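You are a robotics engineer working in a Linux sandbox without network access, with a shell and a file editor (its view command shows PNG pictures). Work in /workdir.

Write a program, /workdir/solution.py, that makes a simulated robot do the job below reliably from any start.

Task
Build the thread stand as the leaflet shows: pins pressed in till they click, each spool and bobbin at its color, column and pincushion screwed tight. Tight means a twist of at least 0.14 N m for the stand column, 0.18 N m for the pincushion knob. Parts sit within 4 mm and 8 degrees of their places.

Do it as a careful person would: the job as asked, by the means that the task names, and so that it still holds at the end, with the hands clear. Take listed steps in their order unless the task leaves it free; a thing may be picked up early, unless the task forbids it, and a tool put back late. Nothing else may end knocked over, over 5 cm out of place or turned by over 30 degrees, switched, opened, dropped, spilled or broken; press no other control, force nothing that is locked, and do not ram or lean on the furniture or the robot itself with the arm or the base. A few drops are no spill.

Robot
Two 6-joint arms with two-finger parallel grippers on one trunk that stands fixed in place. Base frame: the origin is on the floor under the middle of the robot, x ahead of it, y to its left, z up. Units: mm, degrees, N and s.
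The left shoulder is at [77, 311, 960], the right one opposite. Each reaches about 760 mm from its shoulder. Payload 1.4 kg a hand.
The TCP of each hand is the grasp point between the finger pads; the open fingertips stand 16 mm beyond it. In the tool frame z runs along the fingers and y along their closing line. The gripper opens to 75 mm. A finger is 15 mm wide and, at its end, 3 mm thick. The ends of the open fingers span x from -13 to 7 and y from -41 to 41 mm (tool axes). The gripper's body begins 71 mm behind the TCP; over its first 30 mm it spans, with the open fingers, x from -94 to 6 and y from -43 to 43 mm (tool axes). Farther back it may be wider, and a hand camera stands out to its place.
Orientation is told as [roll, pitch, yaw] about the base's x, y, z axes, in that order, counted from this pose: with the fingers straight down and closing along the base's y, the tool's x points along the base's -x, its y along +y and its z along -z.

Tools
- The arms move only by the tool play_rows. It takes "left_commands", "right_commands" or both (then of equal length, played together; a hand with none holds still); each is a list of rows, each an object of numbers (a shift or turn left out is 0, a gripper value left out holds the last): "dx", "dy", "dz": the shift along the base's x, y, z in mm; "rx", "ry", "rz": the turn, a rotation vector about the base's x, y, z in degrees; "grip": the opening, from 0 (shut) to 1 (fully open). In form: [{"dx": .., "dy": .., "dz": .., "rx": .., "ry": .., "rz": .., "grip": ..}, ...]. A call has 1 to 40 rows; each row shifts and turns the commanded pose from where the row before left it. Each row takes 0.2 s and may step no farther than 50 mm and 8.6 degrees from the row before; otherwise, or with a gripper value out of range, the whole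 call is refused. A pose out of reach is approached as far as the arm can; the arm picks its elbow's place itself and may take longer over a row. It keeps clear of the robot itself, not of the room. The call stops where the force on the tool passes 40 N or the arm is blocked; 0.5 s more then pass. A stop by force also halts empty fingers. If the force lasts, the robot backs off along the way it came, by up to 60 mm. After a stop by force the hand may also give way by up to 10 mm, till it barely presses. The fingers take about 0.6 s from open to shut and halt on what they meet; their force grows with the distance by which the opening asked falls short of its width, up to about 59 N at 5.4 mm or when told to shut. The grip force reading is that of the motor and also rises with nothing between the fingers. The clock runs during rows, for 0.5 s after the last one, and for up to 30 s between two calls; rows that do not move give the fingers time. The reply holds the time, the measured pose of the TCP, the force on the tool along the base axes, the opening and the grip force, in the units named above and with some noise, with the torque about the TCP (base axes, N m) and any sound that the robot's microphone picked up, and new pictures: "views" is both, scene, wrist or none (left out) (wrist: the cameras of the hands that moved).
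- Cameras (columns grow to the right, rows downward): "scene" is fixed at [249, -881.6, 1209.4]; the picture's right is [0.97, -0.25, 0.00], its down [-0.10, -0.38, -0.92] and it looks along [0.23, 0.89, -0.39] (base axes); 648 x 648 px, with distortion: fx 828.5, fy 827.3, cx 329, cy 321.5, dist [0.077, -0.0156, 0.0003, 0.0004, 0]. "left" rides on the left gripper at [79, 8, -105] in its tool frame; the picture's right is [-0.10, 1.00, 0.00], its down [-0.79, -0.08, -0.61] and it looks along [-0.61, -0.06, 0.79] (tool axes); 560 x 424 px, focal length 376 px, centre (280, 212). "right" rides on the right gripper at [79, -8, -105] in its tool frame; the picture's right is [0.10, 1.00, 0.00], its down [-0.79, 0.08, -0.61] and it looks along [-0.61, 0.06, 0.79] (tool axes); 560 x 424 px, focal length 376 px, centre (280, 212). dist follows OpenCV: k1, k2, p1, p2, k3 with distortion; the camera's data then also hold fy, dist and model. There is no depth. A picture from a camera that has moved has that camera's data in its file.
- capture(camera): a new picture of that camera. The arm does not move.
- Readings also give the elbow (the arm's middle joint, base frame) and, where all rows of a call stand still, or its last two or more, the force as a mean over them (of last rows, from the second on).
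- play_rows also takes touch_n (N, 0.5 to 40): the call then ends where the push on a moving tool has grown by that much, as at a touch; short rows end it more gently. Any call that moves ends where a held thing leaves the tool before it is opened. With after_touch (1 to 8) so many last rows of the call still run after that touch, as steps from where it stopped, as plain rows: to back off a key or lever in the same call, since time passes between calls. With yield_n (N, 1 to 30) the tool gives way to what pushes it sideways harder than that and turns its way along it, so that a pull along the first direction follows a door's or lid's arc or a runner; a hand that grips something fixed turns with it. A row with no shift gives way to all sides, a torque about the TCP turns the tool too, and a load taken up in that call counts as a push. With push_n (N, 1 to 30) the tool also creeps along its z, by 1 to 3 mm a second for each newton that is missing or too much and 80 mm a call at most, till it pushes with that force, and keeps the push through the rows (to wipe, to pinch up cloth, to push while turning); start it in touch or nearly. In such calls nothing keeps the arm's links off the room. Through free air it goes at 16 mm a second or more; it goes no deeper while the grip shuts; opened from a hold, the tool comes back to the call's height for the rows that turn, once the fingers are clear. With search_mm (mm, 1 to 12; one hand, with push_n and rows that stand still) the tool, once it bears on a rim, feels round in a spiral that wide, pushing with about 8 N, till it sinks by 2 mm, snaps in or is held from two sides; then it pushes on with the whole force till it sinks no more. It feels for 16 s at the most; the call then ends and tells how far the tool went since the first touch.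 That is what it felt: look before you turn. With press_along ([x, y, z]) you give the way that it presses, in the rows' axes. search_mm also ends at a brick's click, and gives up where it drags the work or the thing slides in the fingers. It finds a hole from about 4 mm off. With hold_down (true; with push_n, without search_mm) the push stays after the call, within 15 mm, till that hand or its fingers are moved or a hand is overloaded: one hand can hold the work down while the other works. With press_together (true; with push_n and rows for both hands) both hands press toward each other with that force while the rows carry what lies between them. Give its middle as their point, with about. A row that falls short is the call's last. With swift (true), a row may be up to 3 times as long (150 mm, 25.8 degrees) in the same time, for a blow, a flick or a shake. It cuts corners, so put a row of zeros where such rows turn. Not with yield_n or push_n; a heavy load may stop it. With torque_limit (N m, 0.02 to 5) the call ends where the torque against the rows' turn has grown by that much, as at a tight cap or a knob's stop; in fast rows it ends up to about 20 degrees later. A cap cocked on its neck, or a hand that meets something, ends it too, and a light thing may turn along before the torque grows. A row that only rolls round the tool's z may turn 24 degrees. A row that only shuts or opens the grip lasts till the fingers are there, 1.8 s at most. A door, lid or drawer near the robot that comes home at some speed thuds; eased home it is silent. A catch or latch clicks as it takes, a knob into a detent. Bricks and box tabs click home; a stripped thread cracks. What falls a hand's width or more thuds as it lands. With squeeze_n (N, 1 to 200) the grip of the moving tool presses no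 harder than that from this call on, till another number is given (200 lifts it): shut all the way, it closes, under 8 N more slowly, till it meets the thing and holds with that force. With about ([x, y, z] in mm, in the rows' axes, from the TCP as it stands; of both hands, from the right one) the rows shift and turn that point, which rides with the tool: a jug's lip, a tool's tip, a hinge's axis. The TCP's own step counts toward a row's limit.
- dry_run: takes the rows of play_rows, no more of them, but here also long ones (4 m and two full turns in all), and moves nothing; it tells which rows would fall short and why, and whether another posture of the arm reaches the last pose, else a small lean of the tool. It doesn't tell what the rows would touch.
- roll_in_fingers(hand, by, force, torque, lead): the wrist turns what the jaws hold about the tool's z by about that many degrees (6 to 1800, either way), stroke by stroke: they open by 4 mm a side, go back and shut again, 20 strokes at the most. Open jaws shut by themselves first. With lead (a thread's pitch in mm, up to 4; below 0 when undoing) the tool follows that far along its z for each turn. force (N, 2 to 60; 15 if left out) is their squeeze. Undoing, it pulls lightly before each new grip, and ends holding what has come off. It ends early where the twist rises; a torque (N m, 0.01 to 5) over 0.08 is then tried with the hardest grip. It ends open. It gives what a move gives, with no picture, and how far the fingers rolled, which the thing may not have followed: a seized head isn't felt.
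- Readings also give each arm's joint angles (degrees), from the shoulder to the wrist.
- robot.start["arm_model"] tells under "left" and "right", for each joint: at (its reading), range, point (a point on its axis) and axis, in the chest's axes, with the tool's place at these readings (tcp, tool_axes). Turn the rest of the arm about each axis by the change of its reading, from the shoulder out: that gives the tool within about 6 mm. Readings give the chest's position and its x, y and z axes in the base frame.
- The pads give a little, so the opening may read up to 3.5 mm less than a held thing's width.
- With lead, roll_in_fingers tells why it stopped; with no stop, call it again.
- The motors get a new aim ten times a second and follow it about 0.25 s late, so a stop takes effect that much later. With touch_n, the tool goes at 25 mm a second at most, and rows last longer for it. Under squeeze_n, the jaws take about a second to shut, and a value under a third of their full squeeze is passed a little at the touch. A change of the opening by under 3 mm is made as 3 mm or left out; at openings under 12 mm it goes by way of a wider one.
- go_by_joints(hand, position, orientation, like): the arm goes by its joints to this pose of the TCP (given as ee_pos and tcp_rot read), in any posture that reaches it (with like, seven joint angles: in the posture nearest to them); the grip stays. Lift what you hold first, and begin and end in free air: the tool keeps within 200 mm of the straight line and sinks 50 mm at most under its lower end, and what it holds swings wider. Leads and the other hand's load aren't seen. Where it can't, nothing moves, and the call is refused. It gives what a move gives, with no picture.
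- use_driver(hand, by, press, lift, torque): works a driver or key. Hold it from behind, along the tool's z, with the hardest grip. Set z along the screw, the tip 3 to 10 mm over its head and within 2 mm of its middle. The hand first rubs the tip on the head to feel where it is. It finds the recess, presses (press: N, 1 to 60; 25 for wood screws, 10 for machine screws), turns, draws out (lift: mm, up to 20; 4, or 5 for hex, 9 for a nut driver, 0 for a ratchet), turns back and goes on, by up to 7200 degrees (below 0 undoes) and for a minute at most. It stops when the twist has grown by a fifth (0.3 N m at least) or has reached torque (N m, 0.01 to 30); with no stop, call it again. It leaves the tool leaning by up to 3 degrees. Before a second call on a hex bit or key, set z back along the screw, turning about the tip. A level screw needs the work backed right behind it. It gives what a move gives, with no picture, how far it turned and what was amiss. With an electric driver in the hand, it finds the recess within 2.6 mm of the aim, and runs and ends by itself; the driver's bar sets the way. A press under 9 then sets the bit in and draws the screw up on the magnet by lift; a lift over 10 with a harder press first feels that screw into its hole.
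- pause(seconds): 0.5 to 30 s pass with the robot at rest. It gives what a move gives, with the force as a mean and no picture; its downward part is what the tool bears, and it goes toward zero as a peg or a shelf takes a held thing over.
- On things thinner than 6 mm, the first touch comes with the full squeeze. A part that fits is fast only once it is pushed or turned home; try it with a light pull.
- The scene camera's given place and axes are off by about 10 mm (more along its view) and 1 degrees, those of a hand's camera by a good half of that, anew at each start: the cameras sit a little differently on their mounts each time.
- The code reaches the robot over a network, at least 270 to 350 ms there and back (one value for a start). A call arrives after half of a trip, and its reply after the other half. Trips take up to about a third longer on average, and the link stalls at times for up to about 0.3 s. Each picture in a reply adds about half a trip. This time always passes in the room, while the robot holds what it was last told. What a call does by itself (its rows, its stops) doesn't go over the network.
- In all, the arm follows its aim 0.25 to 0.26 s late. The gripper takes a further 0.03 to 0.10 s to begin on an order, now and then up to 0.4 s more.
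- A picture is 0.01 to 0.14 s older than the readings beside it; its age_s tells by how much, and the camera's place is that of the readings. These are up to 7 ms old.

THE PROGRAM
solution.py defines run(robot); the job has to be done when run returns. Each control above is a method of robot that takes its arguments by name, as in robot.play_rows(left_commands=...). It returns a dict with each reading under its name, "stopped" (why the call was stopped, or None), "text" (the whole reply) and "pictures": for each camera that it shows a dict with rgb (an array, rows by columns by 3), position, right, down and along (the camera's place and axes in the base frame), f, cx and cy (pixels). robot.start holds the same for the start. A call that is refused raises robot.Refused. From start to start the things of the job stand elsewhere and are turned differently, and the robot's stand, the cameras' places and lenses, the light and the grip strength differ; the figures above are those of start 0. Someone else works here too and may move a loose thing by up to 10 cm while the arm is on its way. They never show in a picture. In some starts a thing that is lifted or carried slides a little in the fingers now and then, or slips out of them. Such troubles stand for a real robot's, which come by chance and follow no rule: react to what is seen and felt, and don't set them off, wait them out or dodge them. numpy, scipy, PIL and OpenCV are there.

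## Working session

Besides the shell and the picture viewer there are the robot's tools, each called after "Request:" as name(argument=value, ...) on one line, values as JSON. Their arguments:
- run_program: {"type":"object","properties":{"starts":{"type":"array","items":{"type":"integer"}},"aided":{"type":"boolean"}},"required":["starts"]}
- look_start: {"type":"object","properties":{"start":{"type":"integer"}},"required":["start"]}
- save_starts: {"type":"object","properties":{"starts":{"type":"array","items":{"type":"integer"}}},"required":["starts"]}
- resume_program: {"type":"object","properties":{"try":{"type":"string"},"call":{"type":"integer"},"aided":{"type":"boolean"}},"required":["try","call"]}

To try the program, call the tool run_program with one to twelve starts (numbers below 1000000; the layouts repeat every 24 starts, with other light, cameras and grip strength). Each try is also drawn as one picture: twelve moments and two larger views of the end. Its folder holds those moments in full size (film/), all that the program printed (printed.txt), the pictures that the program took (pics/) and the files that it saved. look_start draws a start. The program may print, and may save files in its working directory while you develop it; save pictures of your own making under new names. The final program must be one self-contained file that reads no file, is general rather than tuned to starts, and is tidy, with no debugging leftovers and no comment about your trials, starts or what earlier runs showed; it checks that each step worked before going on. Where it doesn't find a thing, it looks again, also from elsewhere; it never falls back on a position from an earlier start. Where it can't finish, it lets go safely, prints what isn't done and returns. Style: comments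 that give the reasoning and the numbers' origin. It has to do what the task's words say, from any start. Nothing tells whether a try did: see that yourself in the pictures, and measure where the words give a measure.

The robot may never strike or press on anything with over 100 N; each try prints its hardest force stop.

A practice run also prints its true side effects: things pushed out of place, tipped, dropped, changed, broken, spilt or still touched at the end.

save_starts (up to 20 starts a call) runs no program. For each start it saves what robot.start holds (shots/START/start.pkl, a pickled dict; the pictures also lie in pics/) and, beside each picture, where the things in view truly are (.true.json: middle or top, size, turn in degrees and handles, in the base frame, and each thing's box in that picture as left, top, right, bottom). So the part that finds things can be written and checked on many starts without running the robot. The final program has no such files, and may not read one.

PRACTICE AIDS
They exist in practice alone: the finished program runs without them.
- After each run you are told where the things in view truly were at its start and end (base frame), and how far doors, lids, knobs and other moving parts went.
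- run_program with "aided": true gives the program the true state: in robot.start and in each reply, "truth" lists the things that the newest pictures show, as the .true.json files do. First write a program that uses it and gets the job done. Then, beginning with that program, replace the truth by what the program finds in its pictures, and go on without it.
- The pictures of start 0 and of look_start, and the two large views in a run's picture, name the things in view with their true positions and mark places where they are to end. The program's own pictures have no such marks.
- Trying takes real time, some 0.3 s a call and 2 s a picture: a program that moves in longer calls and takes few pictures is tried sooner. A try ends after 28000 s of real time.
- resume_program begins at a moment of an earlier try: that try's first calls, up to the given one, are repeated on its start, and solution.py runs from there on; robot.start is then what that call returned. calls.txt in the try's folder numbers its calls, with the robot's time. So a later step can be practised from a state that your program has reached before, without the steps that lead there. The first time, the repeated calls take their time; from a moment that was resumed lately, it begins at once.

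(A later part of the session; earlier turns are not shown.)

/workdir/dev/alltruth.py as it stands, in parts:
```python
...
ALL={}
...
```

```bash
cd /workdir; cat src/00*.py src/10_geometry.py src/20_hand.py src/30_arm.py
```

```text
import math

import cv2
import numpy as np
from scipy.ndimage import map_coordinates
from scipy.optimize import least_squares
from scipy.spatial.transform import Rotation

# ---------------------------------------------------------------------------
# Geometry. Lengths are in mm and angles in radians. A pose is a pair (p, R).
# ---------------------------------------------------------------------------

DEG = math.pi / 180
UP = np.array([0.0, 0.0, 1.0])


class Trouble(Exception):
    """A step did not work; the caller may look again and try anew."""


def rot_x(a):
    c, s = math.cos(a), math.sin(a)
    return np.array([[1, 0, 0], [0, c, -s], [0, s, c]])


def rot_y(a):
    c, s = math.cos(a), math.sin(a)
    return np.array([[c, 0, s], [0, 1, 0], [-s, 0, c]])


def rot_z(a):
    c, s = math.cos(a), math.sin(a)
    return np.array([[c, -s, 0], [s, c, 0], [0, 0, 1]])


def norm(v):
    return math.sqrt(float(np.dot(v, v)))


def unit(v):
    return np.asarray(v, float) / max(norm(v), 1e-12)


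def cross(a, b):
    return np.array([a[1] * b[2] - a[2] * b[1], a[2] * b[0] - a[0] * b[2], a[0] * b[1] - a[1] * b[0]])


def turn(v):
    """The rotation matrix of a rotation vector."""
    a = norm(v)
    if a < 1e-12:
        return np.eye(3)
    x, y, z = v[0] / a, v[1] / a, v[2] / a
    k = np.array([[0, -z, y], [z, 0, -x], [-y, x, 0]])
    return np.eye(3) + math.sin(a) * k + (1 - math.cos(a)) * k @ k


def turn_of(R):
    """The rotation vector of a rotation matrix."""
    v = np.array([R[2, 1] - R[1, 2], R[0, 2] - R[2, 0], R[1, 0] - R[0, 1]]) / 2
    s, c = norm(v), (R[0, 0] + R[1, 1] + R[2, 2] - 1) / 2
    if c < -0.99:
        return Rotation.from_matrix(R).as_rotvec()
    return v if s < 1e-12 else v * (math.atan2(s, c) / s)


def angle(a, b):
    return math.atan2(norm(cross(a, b)), float(np.dot(a, b)))


def swing(a, b):
    """The least rotation that takes direction a to direction b."""
    return turn(unit(cross(a, b)) * angle(a, b))


def across(axis):
    """Two unit vectors square to an axis and to each other."""
    u = unit(cross(axis, UP if abs(axis[2]) < 0.9 else np.array([0.0, -1.0, 0.0])))
    return u, cross(axis, u)


def heading(a):
    return np.array([math.cos(a), math.sin(a), 0.0])


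def wrap(a):
    return (a + math.pi) % (2 * math.pi) - math.pi


def at_height(p, z):
    return np.array([p[0], p[1], float(z)])


def apart(a, b):
    """Distance on the table, heights aside."""
    return math.hypot(a[0] - b[0], a[1] - b[1])


# ---------------------------------------------------------------------------
# Kinematics. Link lengths and joint ranges are those of robot.start["arm_model"].
# The joints are: yaw, shoulder, elbow, wrist pitch, wrist yaw, roll. Signs are
# chosen so that the same formulas serve both arms.
# ---------------------------------------------------------------------------

FINGERS_DOWN = np.diag([-1.0, 1.0, -1.0])
FLANGE = np.array([[0.0, 0.0, 1.0], [0.0, 1.0, 0.0], [-1.0, 0.0, 0.0]])
SHOULDER_OUT, UPPER_ARM, FOREARM, FOREARM_RISE, WRIST = 20.0, 264.0, 245.0, 60.0, 74.0
WRIST_TO_TCP = np.array([44.0, 0.0, 166.3])
# Planning stays some degrees inside the ranges, since commands lead the joints by their
# friction, and well off the stretched elbow (at 14 degrees), where the arm wobbles.
JOINT_LOW = np.array([-120, -80, 40, -83, -80, -113]) * DEG
JOINT_HIGH = np.array([120, 110, 168, 84, 80, 113]) * DEG


def forward(root, q):
    """Pose of the TCP for joint angles q of the arm that stands at root."""
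    yaw = rot_z(q[0])
    fore = q[1] + q[2] - math.pi / 2
    pitch = fore + q[3]
    out = (SHOULDER_OUT + UPPER_ARM * math.sin(q[1]) + FOREARM * math.cos(fore)
           + FOREARM_RISE * math.sin(fore) + WRIST * math.cos(pitch))
    up = (UPPER_ARM * math.cos(q[1]) - FOREARM * math.sin(fore)
          + FOREARM_RISE * math.cos(fore) - WRIST * math.sin(pitch))
    R = yaw @ rot_y(pitch) @ rot_z(q[4]) @ rot_x(q[5]) @ FLANGE
    return root + yaw[:, 0] * out + UP * up + R @ WRIST_TO_TCP, R


def inverse(root, p, R):
    """Joint angles (elbow up) for a pose of the TCP, or None if it is too far."""
    w = p - R @ WRIST_TO_TCP - root
    yaw = math.atan2(w[1], w[0])
    m = rot_z(-yaw) @ R @ FLANGE.T
    pitch = wrap(math.atan2(-m[2, 0], m[0, 0]) - math.pi / 2) + math.pi / 2
    out = math.hypot(w[0], w[1]) - SHOULDER_OUT - WRIST * math.cos(pitch)
    up = w[2] + WRIST * math.sin(pitch)
    fore = math.hypot(FOREARM, FOREARM_RISE)
    k = (out * out + up * up - UPPER_ARM ** 2 - fore ** 2) / (2 * UPPER_ARM * fore)
    if abs(k) > 1:
        return None
    bend = math.acos(k)
    shoulder = math.atan2(out, up) - math.atan2(fore * math.sin(bend), UPPER_ARM + fore * k)
    elbow = bend + math.atan2(FOREARM_RISE, FOREARM)
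    return np.array([yaw, shoulder, elbow, pitch - (shoulder + elbow - math.pi / 2),
                     math.asin(max(-1.0, min(1.0, m[1, 0]))), math.atan2(-m[1, 2], m[1, 1])])


def jacobian(q):
    """Shift (mm) and turn of the TCP for a radian of each joint."""
    p, R = forward(np.zeros(3), q)
    columns = []
    for step in np.eye(6) * 1e-5:
        p1, R1 = forward(np.zeros(3), q + step)
        columns.append(np.r_[p1 - p, turn_of(R1 @ R.T)] / 1e-5)
    return np.array(columns).T


def tool_rotation(azimuth, tilt, roll=0.0):
    """Fingers down, then leaning their tips by tilt toward the given azimuth."""
    return rot_z(azimuth) @ rot_y(-tilt) @ rot_z(roll) @ FINGERS_DOWN


# ---------------------------------------------------------------------------
# The hand's shape, in the tool frame. The task gives the finger ends and the
# body; the rest is measured from pictures that one hand took of the other.
# ---------------------------------------------------------------------------

FULL_OPENING = 75.0
# Cuts through a finger: z, from x, to x, and its thickness at these two ends.
FINGER_CUTS = np.array([(16, -6, 3.5, 3, 3), (1, -20, 3.5, 4, 6), (-9, -26, 3.5, 5, 8),
                        (-22, -34, 3.5, 8, 14), (-43, -51, 3.5, 14, 23), (-50, -64, 4, 17, 26),
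                        (-64, -92, 4, 20, 26)], float)
# The corner of a finger's end that the camera sees as its apex (x, y beyond the pad, z).
FINGER_APEX = np.array([3.0, 1.3, 16.0])
# The carriage that the fingers ride on begins here (x, z).
CARRIAGE_EDGE = (12.0, -71.0)


def finger_corners(cut, opening, side):
    z, back, front, thin, thick = cut
    corners = np.array([(back, 0, z), (front, 0, z), (back, thin, z), (front, thick, z)])
    return (corners + [0, opening / 2, 0]) * [1, side, 1]


def camera_mount(sign):
    """Place and axes (right, down, along) of a hand's camera as the task gives them."""
    along = unit([-0.6092, -0.0597 * sign, 0.7908])
    right = unit([-0.0974 * sign, 0.9953, 0.0])
    down = unit(cross(along, right))
    return np.array([79.0, 8.0 * sign, -105.0]), np.array([cross(down, along), down, along]).T


# ---------------------------------------------------------------------------
# The arms
# ---------------------------------------------------------------------------

# What lies between an arm's readings and its true pose, with the value that is
# expected and its spread. The task tells of some mm and 2 to 6 degrees in all,
# and of about 5 mm and 0.6 degrees for the camera's mount.
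OFFSETS, BACKLASH, SAG = slice(0, 6), slice(6, 12), slice(12, 15)
FOOT_SHIFT, FOOT_TURN, LENS_SHIFT, LENS_TURN = (slice(i, i + 3) for i in (15, 18, 21, 24))
ERROR_MEAN = np.r_[np.zeros(6), np.array([-.15, -.06, -.02, -.04, -.11, -.1, .45, -.5, .2]) * DEG,
                   np.zeros(12)]
ERROR_SPREAD = np.r_[np.array([2, 2, 2, 4, 4, 4] + [.06] * 6 + [.3] * 3) * DEG,
                     [12] * 3, [.7 * DEG] * 3, [6] * 3, [.6 * DEG] * 3]
# A joint sticks till its command leads it by about this much, backward and forward.
FRICTION_LEAD = np.array([[-.45, -1.9, -1.1, -.8, -.8, -.8], [.45, 1.4, .7, .8, .8, .8]]) * DEG
# N mm for each radian that a command leads beyond that, from pressing on the table.
STIFFNESS = np.array([80, 80, 80, 20, 10, 10]) * 1000.0
# How far each joint moves the fingers (mm per radian), roughly.
LEVERS = np.array([500, 520, 400, 230, 170, 60.0])
ROW_KEYS = ("dx", "dy", "dz", "rx", "ry", "rz")


def gravity_levers(q):
    """How far out the weight hangs from shoulder, elbow and wrist, about 1 at full reach."""
    fore = q[1] + q[2] - math.pi / 2
    level = math.cos(fore + q[3])
    elbow = FOREARM * math.cos(fore) + FOREARM_RISE * math.sin(fore) + WRIST * level
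    wrist = (WRIST + 130 * math.cos(q[4])) * level
    return np.array([(UPPER_ARM * math.sin(q[1]) + elbow) / 400, elbow / 400, wrist / 200])


class Arm:
    """One arm. Poses are true ones, as far as `errors` has been calibrated."""

    def __init__(self, robot, side):
        self.robot, self.side = robot, side
        self.sign = 1 if side == "left" else -1
        self.root = np.array([60.0, 300.0 * self.sign, 960.0])
        self.mount = camera_mount(self.sign)
        self.errors = ERROR_MEAN.copy()
        self.lead = FRICTION_LEAD.copy()
        self.white = None
        self.read(robot.start)
        self.command = self.motors.copy()

    # -- Readings and poses

    def read(self, reply):
        """The joints are worked out from the TCP's reading, which has finer steps than theirs."""
        roll, pitch, yaw = np.array(reply[self.side + "_tcp_rot"]) * DEG
        R = rot_z(yaw) @ rot_y(pitch) @ rot_x(roll) @ FINGERS_DOWN
        self.motors = inverse(self.root, np.array(reply[self.side + "_ee_pos"]), R)
        self.opening = reply[self.side + "_gripper_width"]
        self.reply = reply

    @property
    def going(self):
        """Which way each motor presses on its link, from -1 to 1."""
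        return np.tanh((self.command - self.motors) / (0.15 * DEG))

    @property
    def q(self):
        """The links' angles: they trail the motors by their backlash."""
        return self.motors + self.errors[BACKLASH] * self.going

    def pose_at(self, q, errors=None):
        e = self.errors if errors is None else errors
        true = q + e[OFFSETS]
        true[1:4] += e[SAG] * gravity_levers(true)
        p, R = forward(np.zeros(3), true)
        foot = turn(e[FOOT_TURN])
        return self.root + e[FOOT_SHIFT] + foot @ p, foot @ R

    def pose(self):
        return self.pose_at(self.q)

    def lens(self, errors=None):
        """The camera's pose in the tool frame."""
        e = self.errors if errors is None else errors
        return self.mount[0] + e[LENS_SHIFT], turn(e[LENS_TURN]) @ self.mount[1]

    def joints_for(self, p, R):
        """Link angles for a true pose, or None where the arm cannot take it."""
        e = self.errors
        foot = turn(-e[FOOT_TURN])
        q = inverse(np.zeros(3), foot @ (p - self.root - e[FOOT_SHIFT]), foot @ R)
        if q is None:
            return None
        q[1:4] -= e[SAG] * gravity_levers(q)
        q -= e[OFFSETS]
        return q if (q > JOINT_LOW).all() and (q < JOINT_HIGH).all() else None

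    # -- Moves

    def send(self, commands, **options):
        """Play joint commands as rows, split where a row would pass 50 mm or 8.6 degrees."""
        rows, last = [], self.command
        p, R = forward(self.root, last)
        for command in commands:
            p1, R1 = forward(self.root, command)
            parts = int(max(norm(p1 - p) / 45, norm(turn_of(R1 @ R.T)) / (7.8 * DEG))) + 1
            for part in range(1, parts + 1):
                between = last + (command - last) * part / parts
                p1, R1 = forward(self.root, between)
                step = np.r_[p1 - p, turn_of(R1 @ R.T) / DEG]
                rows.append((dict(zip(ROW_KEYS, step.tolist())), between))
                p, R = p1, R1
            last = command
        for first in range(0, len(rows), 40):
            chunk = rows[first:first + 40]
            self.read(self.robot.play_rows(**{self.side + "_commands": [r for r, _ in chunk]}, **options))
            self.command = chunk[-1][1]
            if self.reply["stopped"]:
                self.take_hold()
                raise Trouble(f"the {self.side} arm was stopped: {self.reply['stopped']}")

    def take_hold(self):
        """After a stop the commanded pose is unknown, so it is set anew where the arm is."""
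        held = self.motors
        self.read(self.robot.go_by_joints(hand=self.side, position=self.reply[self.side + "_ee_pos"],
                                          orientation=self.reply[self.side + "_tcp_rot"]))
        self.command = held

    def follow(self, goals, slack=0.6, free=True, **options):
        """Pass through link angles, a row each, with every joint led by its friction.

        A joint that is within `slack` mm of its goal is left standing. In free air
        the lead that each joint ends with is kept for the next move.
        """
        at, command, commands = self.q, self.command, []
        going, moved = np.zeros(6), np.zeros(6)
        for goal in goals:
            off = goal - at
            moving = (abs(off) * LEVERS > slack) | (off * going > 0)
            moved = np.where(moving & (off * going < 0), 0, moved) + off * moving
            going = np.where(moving, np.sign(off), going)
            at = np.where(moving, goal, at)
            lead = np.where(going > 0, self.lead[1], self.lead[0]) - self.errors[BACKLASH] * going
            command = np.where(moving, goal + lead, command)
            commands.append(command)
        self.send(commands + [command], **options)
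        if free:
            lead = self.command - self.motors
            for j in np.flatnonzero(abs(moved) > 0.5 * DEG):
                k = int(going[j] > 0)
                self.lead[k, j] += 0.4 * np.clip(lead[j] - self.lead[k, j], -0.6 * DEG, 0.6 * DEG)

    def grip(self, opening, **options):
        row = {"grip": float(np.clip(opening / FULL_OPENING, 0, 1))}
        self.read(self.robot.play_rows(**{self.side + "_commands": [row]}, **options))

    def settle(self, p, R, within=0.6, point=np.zeros(3), loose=None, tries=10):
        """Nudge the joints till a point of the hand (tool frame) is that near its place.

        Joints break loose with a jump, so each nudge starts gently and grows only while
        its joint stays stuck. Along the direction `loose`, four times the miss will do.
        """
        weights = np.diag([1, 1, 1, 35, 35, 35.0])
        if loose is not None:
            weights[:3, :3] -= 0.75 * np.outer(loose, loose)
        middle, half = self.lead.mean(0), np.ptp(self.lead, axis=0) / 2
        effort = np.full(6, 0.85)
        for attempt in range(tries + 1):
            q, (here, turned) = self.q, self.pose()
            miss = weights @ np.r_[p + R @ point - here - turned @ point, turn_of(R @ turned.T)]
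            if attempt == tries or norm(miss) < within:
                return norm(miss)
            slopes = jacobian(q)
            slopes[:3] += np.cross(slopes[3:].T, turned @ point).T
            slopes = weights @ slopes
            step = np.linalg.solve(slopes.T @ slopes + 50 ** 2 * np.eye(6), slopes.T @ miss)
            needed = abs(step) * np.linalg.norm(slopes, axis=0) > within / 2.2
            way = np.where(needed, np.sign(step), np.sign(self.command - self.motors - middle))
            command = q + middle + way * (half * np.where(needed, effort, 0.5) - self.errors[BACKLASH])
            self.send([command + 0.8 * step * needed] * 2)
            share = (self.q - q) / np.where(needed, step, 1)
            effort = np.clip(effort + needed * np.where(share < 0.35, 0.12, -0.12 * (share > 1.4)), 0.5, 1.5)


def paced(corners, speed):
    """Rows along a line of joint angles, at up to `speed` mm a second, easing in and out."""
    corners = np.array(corners)
    poses = [forward(np.zeros(3), q) for q in corners]
    # A turn counts as the way of a point 250 mm off its axis.
    ways = [max(norm(b[0] - a[0]), 250 * norm(turn_of(b[1] @ a[1].T)), 200 * abs(step).max(), 1e-6)
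            for a, b, step in zip(poses, poses[1:], np.diff(corners, axis=0))]
    along = np.r_[0, np.cumsum(ways)]
    row = 0.2 * speed
    count = 1
    while True:
        ease = np.minimum(0.35 * np.arange(1, count + 1), 0.12 * np.arange(count, 0, -1) ** 1.5)
        steps = np.minimum(row, ease * max(row, 20))
        if steps.sum() >= along[-1]:
            break
        count += 1
    marks = np.cumsum(steps) * along[-1] / steps.sum()
    return list(np.array([np.interp(marks, along, joint) for joint in corners.T]).T)cat: 'src/00*.py': No such file or directory
```

```bash
cd /workdir; cat src/40_view.py src/50_things.py src/55_shapes.py
```

```text
# ---------------------------------------------------------------------------
# Pictures
# ---------------------------------------------------------------------------

(RED, YELLOW, GREEN, BLUE, PURPLE, TEAL, PINK,
 WOOD, BOARD, BRASS, PALE, DARK, HIDDEN) = (1 << i for i in range(13))
# Hue (degrees), saturation and brightness of each material, with the table as white.
MATERIALS = {RED: (350, 16, .5, 1, .12, 9), YELLOW: (41, 62, .5, 1, .2, 9),
             GREEN: (85, 155, .28, 1, .1, 9), BLUE: (205, 238, .36, 1, .1, 9),
             PURPLE: (252, 310, .28, 1, .1, 9), TEAL: (160, 200, .2, 1, .1, 9),
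             PINK: (322, 354, .3, .72, .15, 9), WOOD: (20, 36, .38, .8, .18, 9),
             BOARD: (30, 44, .2, .47, .4, 9), BRASS: (34, 58, .55, 1, .15, 9),
             PALE: (0, 360, 0, .2, .35, 9), DARK: (0, 360, 0, 1, 0, .33)}


class View:
    """A picture from a hand camera, with the arm's readings when it was taken."""

    def __init__(self, arm, picture):
        self.arm, self.opening = arm, arm.opening
        self.motors, self.going = arm.motors, arm.going
        self.f, self.centre = picture["f"], np.array([picture["cx"], picture["cy"]]) - 0.5
        self.image = self.balanced(picture["rgb"])
        hue, saturation, value = cv2.split(cv2.cvtColor(cv2.GaussianBlur(self.image, (0, 0), 0.7),
                                                        cv2.COLOR_RGB2HSV))
        self.labels = np.zeros(hue.shape, np.uint16)
        for bit, (h0, h1, s0, s1, v0, v1) in MATERIALS.items():
            in_hue = (hue >= h0) & (hue <= h1) if h0 < h1 else (hue >= h0) | (hue <= h1)
            self.labels[in_hue & (saturation >= s0) & (saturation <= s1) & (value >= v0) & (value <= v1)] |= bit
        self.place()

    def balanced(self, rgb):
        """Scale the channels so that the table, which is bright and nearly grey, is 1."""
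        some = rgb[::4, ::4].reshape(-1, 3).astype(np.float32) + 1
        some = some[some[:, 1] > 0.55 * np.percentile(some[:, 1], 90)]
        red, blue = np.log(some[:, [0, 2]] / some[:, 1:2]).T
        grey = some[(abs(red) < 0.2) & (blue > -0.27) & (blue < 0.25)]
        if len(grey) > 1200 or self.arm.white is None:
            self.arm.white = np.median(grey if len(grey) else some, axis=0)
        return rgb.astype(np.float32) / self.arm.white

    def camera(self, errors):
        """The tool's and the camera's poses under a calibration."""
        p, R = self.arm.pose_at(self.motors + errors[BACKLASH] * self.going, errors)
        shift, axes = self.arm.lens(errors)
        return (p, R), (p + R @ shift, R @ axes)

    def place(self):
        """Take up the arm's present calibration, and blank out the hand and the border."""
        self.tool, (self.eye, self.axes) = self.camera(self.arm.errors)
        p, R = self.tool
        hand = np.zeros(self.labels.shape, np.uint8)
        pieces = [np.vstack([finger_corners(cut, self.opening, side) for cut in pair])
                  for side in (-1, 1) for pair in zip(FINGER_CUTS, FINGER_CUTS[1:])]
        x, z = CARRIAGE_EDGE
        pieces.append(np.array([(x, y, depth) for y in (-80, 80) for depth in (z, -110)]))
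        for piece in pieces:
            hull = cv2.convexHull(self.project(p + piece @ R.T).round().astype(np.int32))
            cv2.fillConvexPoly(hand, hull, 1)
        hand[[0, -1]] = hand[:, [0, -1]] = 1
        self.labels &= HIDDEN - 1
        self.labels[cv2.dilate(hand, np.ones((5, 5), np.uint8)) > 0] |= HIDDEN

    def project(self, points):
        local = (points - self.eye) @ self.axes
        return local[..., :2] / np.maximum(local[..., 2:], 1.0) * self.f + self.centre

    def labels_at(self, pixels):
        rows, columns = self.labels.shape
        return self.labels[np.clip(pixels[..., 1] + 0.5, 0, rows - 1).astype(int),
                           np.clip(pixels[..., 0] + 0.5, 0, columns - 1).astype(int)]

    def edges(self, outline, reach):
        """Look for each point of an outline along its normal, up to `reach` pixels off.

        An outline holds points, their tangents, a way into the material on one side,
        that material, and the one on the other side (0: any other). Returns which points
        are in sight, which were found, and their normals and pixels.
        """
        points, tangents, inward, inner, outer = outline
        pixels = self.project(points)
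        along = self.project(points + 0.1 * tangents) - pixels
        normals = along[:, ::-1] * [1, -1] / (np.hypot(*along.T)[:, None] + 1e-9)
        normals[((self.project(points + 0.1 * inward) - pixels) * normals).sum(1) > 0] *= -1
        # Half-pixel steps; 6 more at each end for telling the materials.
        offsets = np.arange(-2 * reach - 6, 2 * reach + 7) / 2
        lines = (pixels[:, None] + normals[:, None] * offsets[:, None]).astype(np.float32)
        colours = cv2.remap(self.image, lines, None, cv2.INTER_LINEAR, borderMode=cv2.BORDER_REPLICATE)
        labels = self.labels_at(lines)
        count = len(offsets) - 12

        def share(mask, *shifts):
            return sum(mask[:, 6 + s:6 + s + count].astype(np.float32) for s in shifts) / len(shifts)

        is_inner = (labels & inner[:, None]) > 0
        is_outer = np.where(outer[:, None] > 0, (labels & outer[:, None]) > 0, ~is_inner)
        hidden = (labels & HIDDEN) > 0
        slope = np.zeros(labels.shape, np.float32)
        slope[:, 1:-1] = np.sqrt(((colours[:, 2:] - colours[:, :-2]) ** 2).sum(2))
        peaks = np.zeros_like(hidden)
        peaks[:, 1:-1] = (slope[:, 1:-1] >= slope[:, 2:]) & (slope[:, 1:-1] > slope[:, :-2])
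        fitting = share(is_inner, -3, -4, -6) * (0.25 + 0.75 * share(is_outer, 3, 4, 6))
        merit = share(peaks & (slope > 0.035), 0) * np.sqrt(share(slope, 0)) * fitting
        merit *= (share(hidden, -2, 0, 2) == 0) * (1 - 0.5 * (offsets[6:-6] / reach) ** 2)
        best = merit.argmax(1)
        index = np.arange(len(points))
        # The edge lies at the middle of the slope's hump.
        near = best[:, None] + np.arange(3, 10)
        hump = np.maximum(slope[index[:, None], near] - 0.55 * slope[index, best + 6][:, None], 0) + 1e-9
        found_at = (hump * offsets[near]).sum(1) / hump.sum(1)
        in_sight = ~hidden[:, len(offsets) // 2]
        return in_sight, in_sight & (merit[index, best] > 0.04), normals, pixels + normals * found_at[:, None]


# ---------------------------------------------------------------------------
# The parts: all are turned shapes, so a profile tells what is seen of them
# from any side and how near a point is to them.
# ---------------------------------------------------------------------------

TABLE, BOARD_TOP, BASE_TOP = 750.0, 758.0, 770.0


class Shape:
    """A profile of (radius, height, material) runs from the axis at the foot round to the
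    axis at the top. A material reaches from its corner to the next. The origin is at half height."""

    def __init__(self, name, profile, reversible=False):
        self.name, self.reversible = name, reversible
        corners = np.array([corner[:2] for corner in profile], float)
        self.radius, self.height = corners[:, 0].max(), corners[:, 1].max()
        self.size = math.hypot(self.radius, self.height / 2)
        self.corners = corners - [0, self.height / 2]
        self.materials = [corner[2] for corner in profile]
        self.runs = np.roll(self.corners, -1, axis=0) - self.corners
        self.lengths = np.hypot(*self.runs.T)
        self.runs /= self.lengths[:, None]
        # A table of signed distances in steps of 0.25 mm, to 12 mm outside the part.
        self.origin = np.array([0.0, -self.height / 2 - 12])
        solid = np.zeros((int(4 * self.height) + 97, int(4 * self.radius) + 49), np.uint8)
        cv2.fillPoly(solid, [np.round((self.corners - self.origin) * 4).astype(np.int32)], 1)
        self.distances = (cv2.distanceTransform(1 - solid, cv2.DIST_L2, 5)
                          - cv2.distanceTransform(solid, cv2.DIST_L2, 5)) / 4

    def distance(self, radius, height):
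        rows, columns = self.distances.shape
        column, row = radius * 4 + 0.5, (height - self.origin[1]) * 4 + 0.5
        c, r = np.minimum(column, columns - 1), np.clip(row, 0, rows - 1)
        return self.distances[r.astype(int), c.astype(int)] + np.hypot(column - c, row - r) / 4

    def outline(self, eye, spacing):
        """The edges that an eye sees (both in the part's own frame), about `spacing` mm apart."""
        far, bearing = math.hypot(eye[0], eye[1]) + 1e-6, math.atan2(eye[1], eye[0])
        outward = self.runs[:, ::-1] * [1, -1]
        # A band faces the eye where gain * cos(angle from the eye's bearing) > level.
        gain = outward[:, 0] * far
        level = outward[:, 0] * self.corners[:, 0] - outward[:, 1] * (eye[2] - self.corners[:, 1])
        found = []
        for i, (r, z) in enumerate(self.corners):
            (dr, dz), (pr, pz) = self.runs[i], self.runs[i - 1]
            here, before = self.materials[i], self.materials[i - 1]
            if abs(level[i]) < abs(gain[i]) and outward[i, 0] > 0 and here:
                count = max(1, round(self.lengths[i] / spacing))
                way = (np.arange(count) + 0.5) * self.lengths[i] / count
                for side in (-1, 1):
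                    a = side * math.acos(level[i] / gain[i])
                    found += [(r + dr * s, z + dz * s, a, dr, 0, dz, 0, -side, 0, here, 0) for s in way]
            if r < 1:
                continue
            bend = pr * dz - pz * dr
            crease = here != before or abs(bend) > 0.8
            count = int(np.clip(2 * math.pi * r / spacing, 10, 90))
            for a in (np.arange(count) + 0.5) * 2 * math.pi / count:
                facing = gain[i] * math.cos(a) > level[i], gain[i - 1] * math.cos(a) > level[i - 1]
                if facing[0] and here and (crease if facing[1] else bend > 0):
                    found.append((r, z, a, 0, 1, 0, dr, 0, dz, here, before * facing[1]))
                elif facing[1] and before and (crease if facing[0] else bend > 0):
                    found.append((r, z, a, 0, 1, 0, -pr, 0, -pz, before, 0))
        rows = np.array(found).reshape(-1, 11)
        c, s = np.cos(rows[:, 2] + bearing), np.sin(rows[:, 2] + bearing)
        points = np.c_[rows[:, 0] * c, rows[:, 0] * s, rows[:, 1]]
        tangents, inward = (np.c_[v[:, 0] * c - v[:, 1] * s, v[:, 0] * s + v[:, 1] * c, v[:, 2]]
                            for v in (rows[:, 3:6], rows[:, 6:9]))
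        # Drop what the part itself covers.
        rays = eye - points
        rays /= np.linalg.norm(rays, axis=1)[:, None]
        probes = points[:, None] + rays[:, None] * np.geomspace(1, 2 * self.size, 24)[:, None]
        clear = self.distance(np.hypot(probes[..., 0], probes[..., 1]), probes[..., 2]).min(1) > -0.6
        return [a[clear] for a in (points, tangents, inward, rows[:, 9].astype(np.uint16),
                                   rows[:, 10].astype(np.uint16))]


# The base, as the leaflet shows it from above: clockwise from the peg, 60 degrees apart.
COLOURS = {"red": RED, "yellow": YELLOW, "green": GREEN, "blue": BLUE, "purple": PURPLE}
SITE_CIRCLE, DISC_RADIUS, DISC_RISE = 57.4, 18.4, 0.6
SITES = {name: SITE_CIRCLE * heading(-60 * DEG * i) for i, name in enumerate(["peg", *COLOURS])}


class BaseShape(Shape):
    """The base adds the rims of its coloured discs, which tell how it is turned."""

    def outline(self, eye, spacing):
        parts = [super().outline(eye, 1.5 * spacing)]
        count = int(np.clip(2 * math.pi * DISC_RADIUS / spacing, 16, 48))
        out = np.array([heading(a) for a in np.arange(count) * 2 * math.pi / count])
        for name, colour in COLOURS.items():
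            middle = at_height(SITES[name], self.height / 2 + DISC_RISE)
            parts.append([middle + DISC_RADIUS * out, np.cross(UP, out), -out,
                          np.full(count, colour, np.uint16), np.full(count, WOOD, np.uint16)])
        return [np.concatenate(column) for column in zip(*parts)]


class Thing:
    """A shape at a pose; its axis points from its foot to its top."""

    def __init__(self, shape, p, R):
        self.shape, self.p, self.R = shape, np.array(p, float), R
        self.support = self.evidence = 0.0

    @property
    def axis(self):
        return self.R[:, 2]

    def at(self, height):
        """The point on the axis that far above the foot."""
        return self.p + self.axis * (height - self.shape.height / 2)

    def distance(self, points):
        offset = points - self.p
        height = offset @ self.axis
        return self.shape.distance(np.sqrt(np.maximum((offset ** 2).sum(-1) - height ** 2, 0)), height)

    def outline(self, view, others=()):
        spacing = max(4 * norm(view.eye - self.p) / view.f, self.shape.size / 18)
        points, tangents, inward, inner, outer = self.shape.outline((view.eye - self.p) @ self.R, spacing)
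        points = self.p + points @ self.R.T
        clear = np.ones(len(points), bool)
        for other in others:
            if other is not self:
                clear &= ~other.covers(points, view.eye)
        return points[clear], tangents[clear] @ self.R.T, inward[clear] @ self.R.T, inner[clear], outer[clear]

    def covers(self, points, eye):
        """Which points the cylinder round this thing hides from an eye."""
        start, ray = (eye - self.p) @ self.R, (points - eye) @ self.R
        a = (ray[:, :2] ** 2).sum(1) + 1e-9
        middle = -ray[:, :2] @ start[:2] / a
        spread = middle ** 2 - (start[:2] @ start[:2] - self.shape.radius ** 2) / a
        half = np.sqrt(np.maximum(spread, 0))
        ends = (np.array([[-0.5], [0.5]]) * self.shape.height - start[2]) / (ray[:, 2] + 1e-9)
        enter, leave = np.maximum(middle - half, ends.min(0)), np.minimum(middle + half, ends.max(0))
        return (spread > 0) & (enter < np.minimum(leave, 0.985)) & (leave > 0)


def fit(guess, views, shifts, turns, reaches=(8, 4, 2), frame=np.eye(3), others=()):
    """Move a guessed thing onto its edges in the pictures, and return it as a new one.

    shifts (mm) and turns (degrees) say how far off the guess may be along and about the
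    axes of frame. The result's support is the share of its outline that lies on edges,
    and its evidence the number of such points.
    """
    thing = Thing(guess.shape, guess.p, guess.R)
    prior = np.zeros((6, 6))
    prior[:3, :3] = frame.T / np.array(shifts, float)[:, None]
    prior[3:, 3:] = frame.T / (np.array(turns, float)[:, None] * DEG)
    for reach in reaches:
        slopes, misses, weights, in_sight = [np.zeros((0, 6))], [np.zeros(0)], [np.zeros(0)], 0
        for view in views:
            outline = thing.outline(view, others)
            if len(outline[0]) == 0:
                continue
            seen, found, normals, pixels = view.edges(outline, reach)
            in_sight += seen.sum()
            points, normals, pixels = outline[0][found], normals[found], pixels[found]
            # How each point's pixel moves along its normal as the point moves.
            local = (points - view.eye) @ view.axes
            slope = np.c_[normals, -(normals * local[:, :2]).sum(1) / local[:, 2]] * (view.f / local[:, 2:])
            slope = slope @ view.axes.T
            slopes.append(np.c_[slope, np.cross(points - thing.p, slope)])
            misses.append(((pixels - view.project(points)) * normals).sum(1))
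            # Errors within a picture are related: it counts as 20 points of 0.4 pixels at most.
            weights.append(np.full(len(points), min(1, 20 / max(len(points), 1)) / 0.4 ** 2))
        slopes, misses, weights = np.vstack(slopes), np.concatenate(misses), np.concatenate(weights)
        drift = prior @ np.r_[thing.p - guess.p, turn_of(thing.R @ guess.R.T)]
        left = misses
        for scale in (reach, reach / 2, reach / 4, reach / 4):
            weighted = slopes.T * (weights / (1 + (left / scale) ** 2) ** 2)
            step = np.linalg.solve(weighted @ slopes + prior.T @ prior, weighted @ misses - prior.T @ drift)
            left = misses - slopes @ step
        thing.p, thing.R = thing.p + step[:3], turn(step[3:]) @ thing.R
        thing.evidence = float(np.exp(-(left / 1.2) ** 2).sum())
        thing.support = thing.evidence / max(in_sight, 1)
        if thing.evidence < 3:
            break
    return thing


BASE = BaseShape("base", [(0, 0, 0), (82, 0.6, WOOD), (82, 20, WOOD), (0, 20, 0)])
```

```bash
cd /workdir; cat src/60_calibrate.py dev/tail.py dev/off.py dev/build.py dev/show.py dev/x1.py
```

```text
# ---------------------------------------------------------------------------
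# Calibration: the base is the target, since it is flat, level and well marked.
# ---------------------------------------------------------------------------

# The part of the table that is searched, as a map with cells of 3 mm.
CELL, MAP_CORNER, MAP_SIZE = 3.0, np.array([220.0, -720.0]), (190, 480)


def from_above(view, z):
    """A picture's labels laid onto the level at height z (rows along y, columns along x)."""
    camera = np.array([[view.f, 0, view.centre[0]], [0, view.f, view.centre[1]], [0, 0, 1]])
    level = np.array([[CELL, 0, 0], [0, CELL, 0], at_height(MAP_CORNER, z) - view.eye]).T
    homography = camera @ view.axes.T @ level
    labels = cv2.warpPerspective(view.labels, homography, MAP_SIZE, borderValue=HIDDEN,
                                 flags=cv2.INTER_NEAREST | cv2.WARP_INVERSE_MAP)
    depth = homography[2]
    behind = np.add.outer(np.arange(MAP_SIZE[1]) * depth[1], np.arange(MAP_SIZE[0]) * depth[0]) + depth[2] < 20
    labels[behind] = HIDDEN
    return labels


def spot_base(view):
    """The base's rough pose in one picture: where the discs' colours best match their ring."""
    labels = from_above(view, BASE_TOP)
    labels[labels & HIDDEN > 0] = 0
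    maps = {name: np.pad(cv2.blur((labels & bit > 0).astype(np.float32), (11, 11)), 30)
            for name, bit in COLOURS.items()}
    wood = cv2.blur((labels & WOOD > 0).astype(np.float32), (25, 25))
    best = (0, None, None)
    for yaw in np.arange(36) * 10 * DEG:
        score = wood.copy()
        for name, colour in maps.items():
            x, y = 30 + np.round(rot_z(yaw) @ SITES[name] / CELL).astype(int)[:2]
            score += np.sqrt(np.maximum(colour[y:y + MAP_SIZE[1], x:x + MAP_SIZE[0]], 0))
        _, top, _, cell = cv2.minMaxLoc(score)
        if top > best[0]:
            best = (top, cell, yaw)
    if best[0] < 2.8:
        return None
    return Thing(BASE, at_height(MAP_CORNER + CELL * np.array(best[1]), BASE_TOP - BASE.height / 2), rot_z(best[2]))


def finger_apexes(views):
    """The pixels of the open fingers' apexes. Only the fingers are dark in all pictures."""
    brightest = cv2.GaussianBlur(np.max([view.image.mean(2) for view in views], axis=0), (0, 0), 0.6)
    p, R = views[0].tool
    apexes = []
    for side in (-1, 1):
        u, v = views[0].project(p + R @ ((FINGER_APEX + [0, views[0].opening / 2, 0]) * [1, side, 1])).astype(int)
        window = cv2.resize(brightest[v - 60:v + 90, u - 70:u + 70], None, fx=4, fy=4)
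        dark = window < (np.percentile(window, 5) + np.percentile(window, 70)) / 2
        _, blobs, sizes, _ = cv2.connectedComponentsWithStats(dark.astype(np.uint8))
        finger = blobs == 1 + sizes[1:, cv2.CC_STAT_AREA].argmax()
        # The apex is the first row that is 2 pixels wide; its middle is read 3 pixels on.
        row = np.argmax(finger.sum(1) >= 8)
        column = np.flatnonzero(finger[row + 12]).mean()
        apexes.append((np.array([column, row]) + 0.5) / 4 - 0.5 + [u - 70, v - 60])
    return np.array(apexes)


class Calibration:
    """Sightings of the base from many postures, and the errors of the arms that explain them."""

    def __init__(self, arms):
        self.arms, self.apexes, self.sightings, self.base = arms, {}, [], None

    def add_fingers(self, views):
        self.apexes[views[0].arm] = (views[0], finger_apexes(views))

    def add(self, view):
        """Measure the base's full pose before the camera; False if too little of it shows."""
        rough = spot_base(view)
        if rough is None:
            return False
        base = fit(rough, [view], (30, 30, 40), (8, 8, 10), reaches=(14, 10, 6, 3, 2, 2))
        if base.support < 0.6 or base.evidence < 120:
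            return False
        self.sightings.append((view, (base.p - view.eye) @ view.axes, view.axes.T @ base.R))
        if self.base is None:
            self.base = base
        return True

    def misses(self, arm, errors, place):
        """What is left unexplained of one arm's sightings, in units of their noise."""
        p, R = at_height(place, BASE_TOP - BASE.height / 2), rot_z(place[2])
        misses = [(errors - ERROR_MEAN) / ERROR_SPREAD]
        for view, seen_at, seen_as in self.sightings:
            if view.arm is arm:
                eye, axes = view.camera(errors)[1]
                misses += [((p - eye) @ axes - seen_at) / 0.35, turn_of(axes @ seen_as @ R.T) / (0.15 * DEG)]
        if arm in self.apexes:
            view, pixels = self.apexes[arm]
            shift, axes = arm.lens(errors)
            for side, pixel in zip((-1, 1), pixels):
                local = ((FINGER_APEX + [0, view.opening / 2, 0]) * [1, side, 1] - shift) @ axes
                misses.append((local[:2] / local[2] * view.f + view.centre - pixel) / 0.4)
        return np.concatenate(misses)

    def solve(self):
        """Fit both arms' errors and the base's place; returns the typical miss in noise units."""
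        count = len(ERROR_MEAN)

        def split(x):
            return [x[3 + i * count:3 + (i + 1) * count] * ERROR_SPREAD for i in range(len(self.arms))]

        def all_misses(x):
            return np.concatenate([self.misses(arm, e, x[:3]) for arm, e in zip(self.arms, split(x))])

        place = np.zeros(3) if self.base is None else [*self.base.p[:2], math.atan2(*self.base.R[1::-1, 0])]
        x = np.r_[place, np.concatenate([arm.errors / ERROR_SPREAD for arm in self.arms])]
        # A plain fit comes near; a robust one then sets aside a sighting that went wrong.
        for loss in ("linear", "cauchy"):
            x = least_squares(all_misses, x, loss=loss, f_scale=3, x_scale="jac", max_nfev=8).x
        for arm, errors in zip(self.arms, split(x)):
            arm.errors = errors
        if self.base is not None:
            self.base = Thing(BASE, at_height(x, BASE_TOP - BASE.height / 2), rot_z(x[2]))
        return float(np.sqrt(np.mean(all_misses(x) ** 2)))
import sys,pickle,time
np.set_printoptions(precision=2,suppress=True,linewidth=200)
LOG=[]
_vi=View.__init__
def _view_init(self,arm,picture):
    _vi(self,arm,picture); self.index=len(LOG)
    LOG.append(dict(side=arm.side,motors=arm.motors,going=arm.going,opening=arm.opening,errors=arm.errors,command=arm.command,t=arm.reply['time_s'],truth=arm.reply.get('truth'),
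        pic=dict(picture,rgb=cv2.imencode('.png',picture['rgb'])[1])))
View.__init__=_view_init
def shot(arm):
    r=arm.robot.capture(camera=arm.side)
    if arm.side+'_ee_pos' in r: arm.read(r)
    return View(arm,r['pictures'][arm.side])
def dev(f):
    def run(robot):
        sys.stdout=open('out.txt','w',buffering=1); t0=time.time()
        try: f(robot)
        except Exception:
            import traceback; traceback.print_exc(file=sys.stdout)
        finally:
            pickle.dump(LOG,open('views.pkl','wb')); pickle.dump(CALLS,open('calls.pkl','wb')); print('real %.0f cpu %.0f'%(time.time()-t0,time.process_time())); sys.stdout=sys.__stdout__
    return run
CALLS=[]
_send=Arm.send
def _send_rec(self,commands,**o):
    m0,c0=self.motors,self.command
    try: return _send(self,commands,**o)
    finally: CALLS.append(dict(side=self.side,by=sys._getframe(1).f_code.co_name,m0=m0,c0=c0,cmds=np.array(commands),m1=self.motors,c1=self.command,t=self.reply['time_s'],F=self.reply[self.side+'_contact_force'],T=self.reply[self.side+'_torque'],w=self.opening))
Arm.send=_send_rec
"""Offline: exec the sources, fake arms/views from the 009 runs."""
import sys,glob,pickle,time; sys.path.insert(0,'/workdir/dev')
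for _f in sorted(glob.glob('/workdir/src/*.py')): exec(compile(open(_f).read(),_f,'exec'))
from show import grid
np.set_printoptions(precision=2,suppress=True,linewidth=200)
def draw(view,things,reach=3,crop=None,size=300,others=()):
    im=np.clip(view.image*210,0,255).astype(np.uint8)
    if crop is None: k,o=1,np.zeros(2)
    else:
        c=view.project(crop[0]); r=crop[1]*view.f/norm(crop[0]-view.eye); k=size/(2*r); o=c-r
        im=cv2.warpAffine(im,np.array([[1/k,0,o[0]],[0,1/k,o[1]]]),(size,size),flags=cv2.INTER_CUBIC|cv2.WARP_INVERSE_MAP)
    for t in things:
        ol=t.outline(view,others)
        if len(ol[0])==0: continue
        seen,found,n,px=view.edges(ol,reach); uv=view.project(ol[0])
        for a,b,s,f in zip((uv-o)*k,(px-o)*k,seen,found):
            if s: cv2.circle(im,tuple(int(x*16) for x in a),12 if crop else 8,(0,255,0) if f and norm(a-b)/k<1 else (255,0,0),-1,cv2.LINE_AA,4)
    return im
def load9(s):
    import v as _v
    V=_v.load(s)
    class Rb: start=V[0]['r']
    arms={h:Arm(Rb,h) for h in('left','right')}; views=[]
    for v in V:
        a=arms[v['h']]; a.read(v['r']); a.command=v['qc']; w=View(a,v['pic']); w.tag=v['tag']; w.truth=v['r']['truth']; views+=[w]*int(v['q'][2]>.6 and not(s==9 and v is V[16]))
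    return arms,views
def calibrate(arms,views,verbose=False):
    C=Calibration(list(arms.values()))
    for a in arms.values(): C.add_fingers([w for w in views if w.arm is a])
    C.solve(); [w.place() for w in views]
    ok=[C.add(w) for w in views]; m=C.solve(); [w.place() for w in views]
    if verbose: print(''.join('x' if o else '.' for o in ok),'miss %.2f'%m)
    return C
"""build.py [tail.py] : src/*.py -> solution.py (with a development tail if given)"""
import glob,sys
s=''.join(open(f).read() for f in sorted(glob.glob('/workdir/src/*.py')))
for t in sys.argv[1:]: s+='\n\n'+open(t).read()
open('/workdir/solution.py','w').write(s); compile(s,'solution.py','exec')
import cv2,numpy as np,pickle,sys
def grid(ims,cols,out='/workdir/dev/m.png',scale=1,flip=False):
    ims=[np.ascontiguousarray(i[::-1,::-1] if flip else i) for i in ims]
    if scale!=1: ims=[cv2.resize(i,None,fx=scale,fy=scale,interpolation=cv2.INTER_AREA if scale<1 else cv2.INTER_CUBIC) for i in ims]
    h=max(i.shape[0] for i in ims); w=max(i.shape[1] for i in ims); rows=(len(ims)+cols-1)//cols
    M=np.zeros((rows*h,cols*w,3),np.uint8)
    for k,i in enumerate(ims): M[k//cols*h:k//cols*h+i.shape[0],k%cols*w:k%cols*w+i.shape[1]]=i
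    cv2.imwrite(out,M[...,::-1])
@dev
def run(robot):
    A=Arm(robot,'right'); rng=np.random.default_rng(1); n=[0]; s0=A.send
    def send(*a,**k): n[0]+=1; return s0(*a,**k)
    A.send=send
    def line(p0,p1,R,speed): return paced([A.joints_for(p0+(p1-p0)*f,R) for f in np.linspace(0,1,4)],speed)
    for k in range(8):
        p=np.array([rng.uniform(380,540),rng.uniform(-300,0),rng.uniform(900,930)]); az=math.atan2(p[1]+300,p[0]-60)
        R=tool_rotation(az+rng.uniform(-.6,.6),rng.uniform(25,40)*DEG); g=A.joints_for(p+15*UP,R)
        if g is None: continue
        A.follow(paced([A.q,g],170)); print(k,A.pose()[0]-p-15*UP,end=' ')
        A.follow(line(p+15*UP,p,R,25)); print(A.pose()[0]-p,end=' ')
        n[0]=0; m=A.settle(p,R,loose=UP); print('settle %d %.2f'%(n[0],m),end=' ')
        A.follow(line(p,p-4*UP,R,10)); print('down4',A.pose()[0]-p+4*UP,end=' ')
        p=p+rng.normal(0,1.5,3); n[0]=0; m=A.settle(p,R,loose=UP); print('settle %d %.2f'%(n[0],m))
        if k%3==0:
            for i in range(4):
                A.follow(line(p,p+12*UP,R,30),free=False); A.follow(line(p+12*UP,p,R,25),free=False); print('    rep',A.pose()[0]-p,end='')
            print()
    print(A.lead/DEG)
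```

View /workdir/start0/pics/000_scene.png

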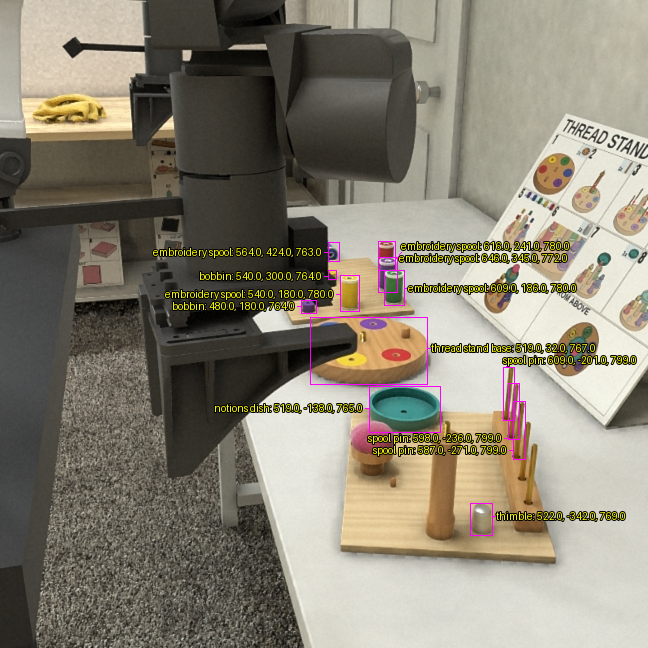

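```bash
cd /workdir; cat dev/v.py dev/alltruth.py; python -c "
import sys; sys.path.insert(0,'dev')
from alltruth import ALL
for k,v in ALL[8].items(): print(k,v)
" | cut -c1-260; ls runs runs/009_start8 shots/8
```

```text
import sys; sys.path.insert(0,'/workdir/dev')
from show import *
def load(s):
    V=pickle.load(open(f'/workdir/runs/009_start{s}/views.pkl','rb'))
    for v in V: v['pic']['rgb']=cv2.imdecode(v['pic']['rgb'],1)
    return V
if __name__=='__main__':
    V=load(int(sys.argv[1])); ids=list(map(int,sys.argv[3:]))
    print([(i,v['h'][0],v['tag']) for i,v in enumerate(V)])
    grid([V[i]['pic']['rgb'] for i in ids],int(sys.argv[2]),flip=True)
import json,glob,numpy as np,pickle
ALL={}
for s in range(24):
    T={}
    L=[]
    for f in glob.glob(f'/workdir/shots/{s}/pics/*.true.json'): L+=json.load(open(f))['things']
    try:
        for v in pickle.load(open(f'/workdir/runs/009_start{s}/views.pkl','rb')): L+=v['r']['truth']
    except Exception: pass
    for t in L: T[(t['name'],tuple(t['centre']))]=t
    ALL[s]=list(T.values())
if __name__=='__main__':
    print({t['name'] for s in ALL for t in ALL[s]})
    for s in ALL:
        o=f'{s:2d} '
        for n,k in (('base','B'),('column','Col'),('cushion','Cu'),('dish','D'),('thimble','T')):
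            ts=[t for t in ALL[s] if n in t['name']]
            o+=f"{k}:"+(' '.join('%d,%d,%d t%d'%(*t['centre'],t['tilt']) for t in ts[:1]) or '-').ljust(18)
        P=np.array([t['centre'] for t in ALL[s] if 'pin' in t['name'] and 'cush' not in t['name']])
        if len(P): o+=f' P{len(P)}: {P[P[:,1].argmax(),:2].astype(int)}..{P[P[:,1].argmin(),:2].astype(int)}'
        print(o)
    for s in ALL:
        print(s,'S',' '.join('%d,%d%s'%(*t['centre'][:2],'' if t['tilt']<3 else '(t%d)'%t['tilt']) for t in ALL[s] if 'embro' in t['name']),'| b',' '.join('%d,%d%s'%(*t['centre'][:2],'' if t['tilt']<3 else '(t%d)'%t['tilt']) for t in ALL[s] if 'bobbin' in t['name']))
    print([t for s in ALL for t in ALL[s] if 'cushion' in t['name']][:3])
runs:
002_start1
004_start0
005_start0
005_start1
006_start5
007_start3
008_start3
009_start10
009_start14
009_start20
009_start4
009_start8
009_start9
010_start9
011_start14
011_start33
011_start4
011_start9
012_start14
012_start9
013_start9
014_start9

runs/009_start8:
calls.txt
film
film.png
out.txt
pics
printed.txt
solution.py
views.pkl

shots/8:
pics
start.pklTraceback (most recent call last):
  File "<string>", line 4, in <module>
    for k,v in ALL[8].items(): print(k,v)
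               ^^^^^^^^^^^^
AttributeError: 'list' object has no attribute 'items'
```

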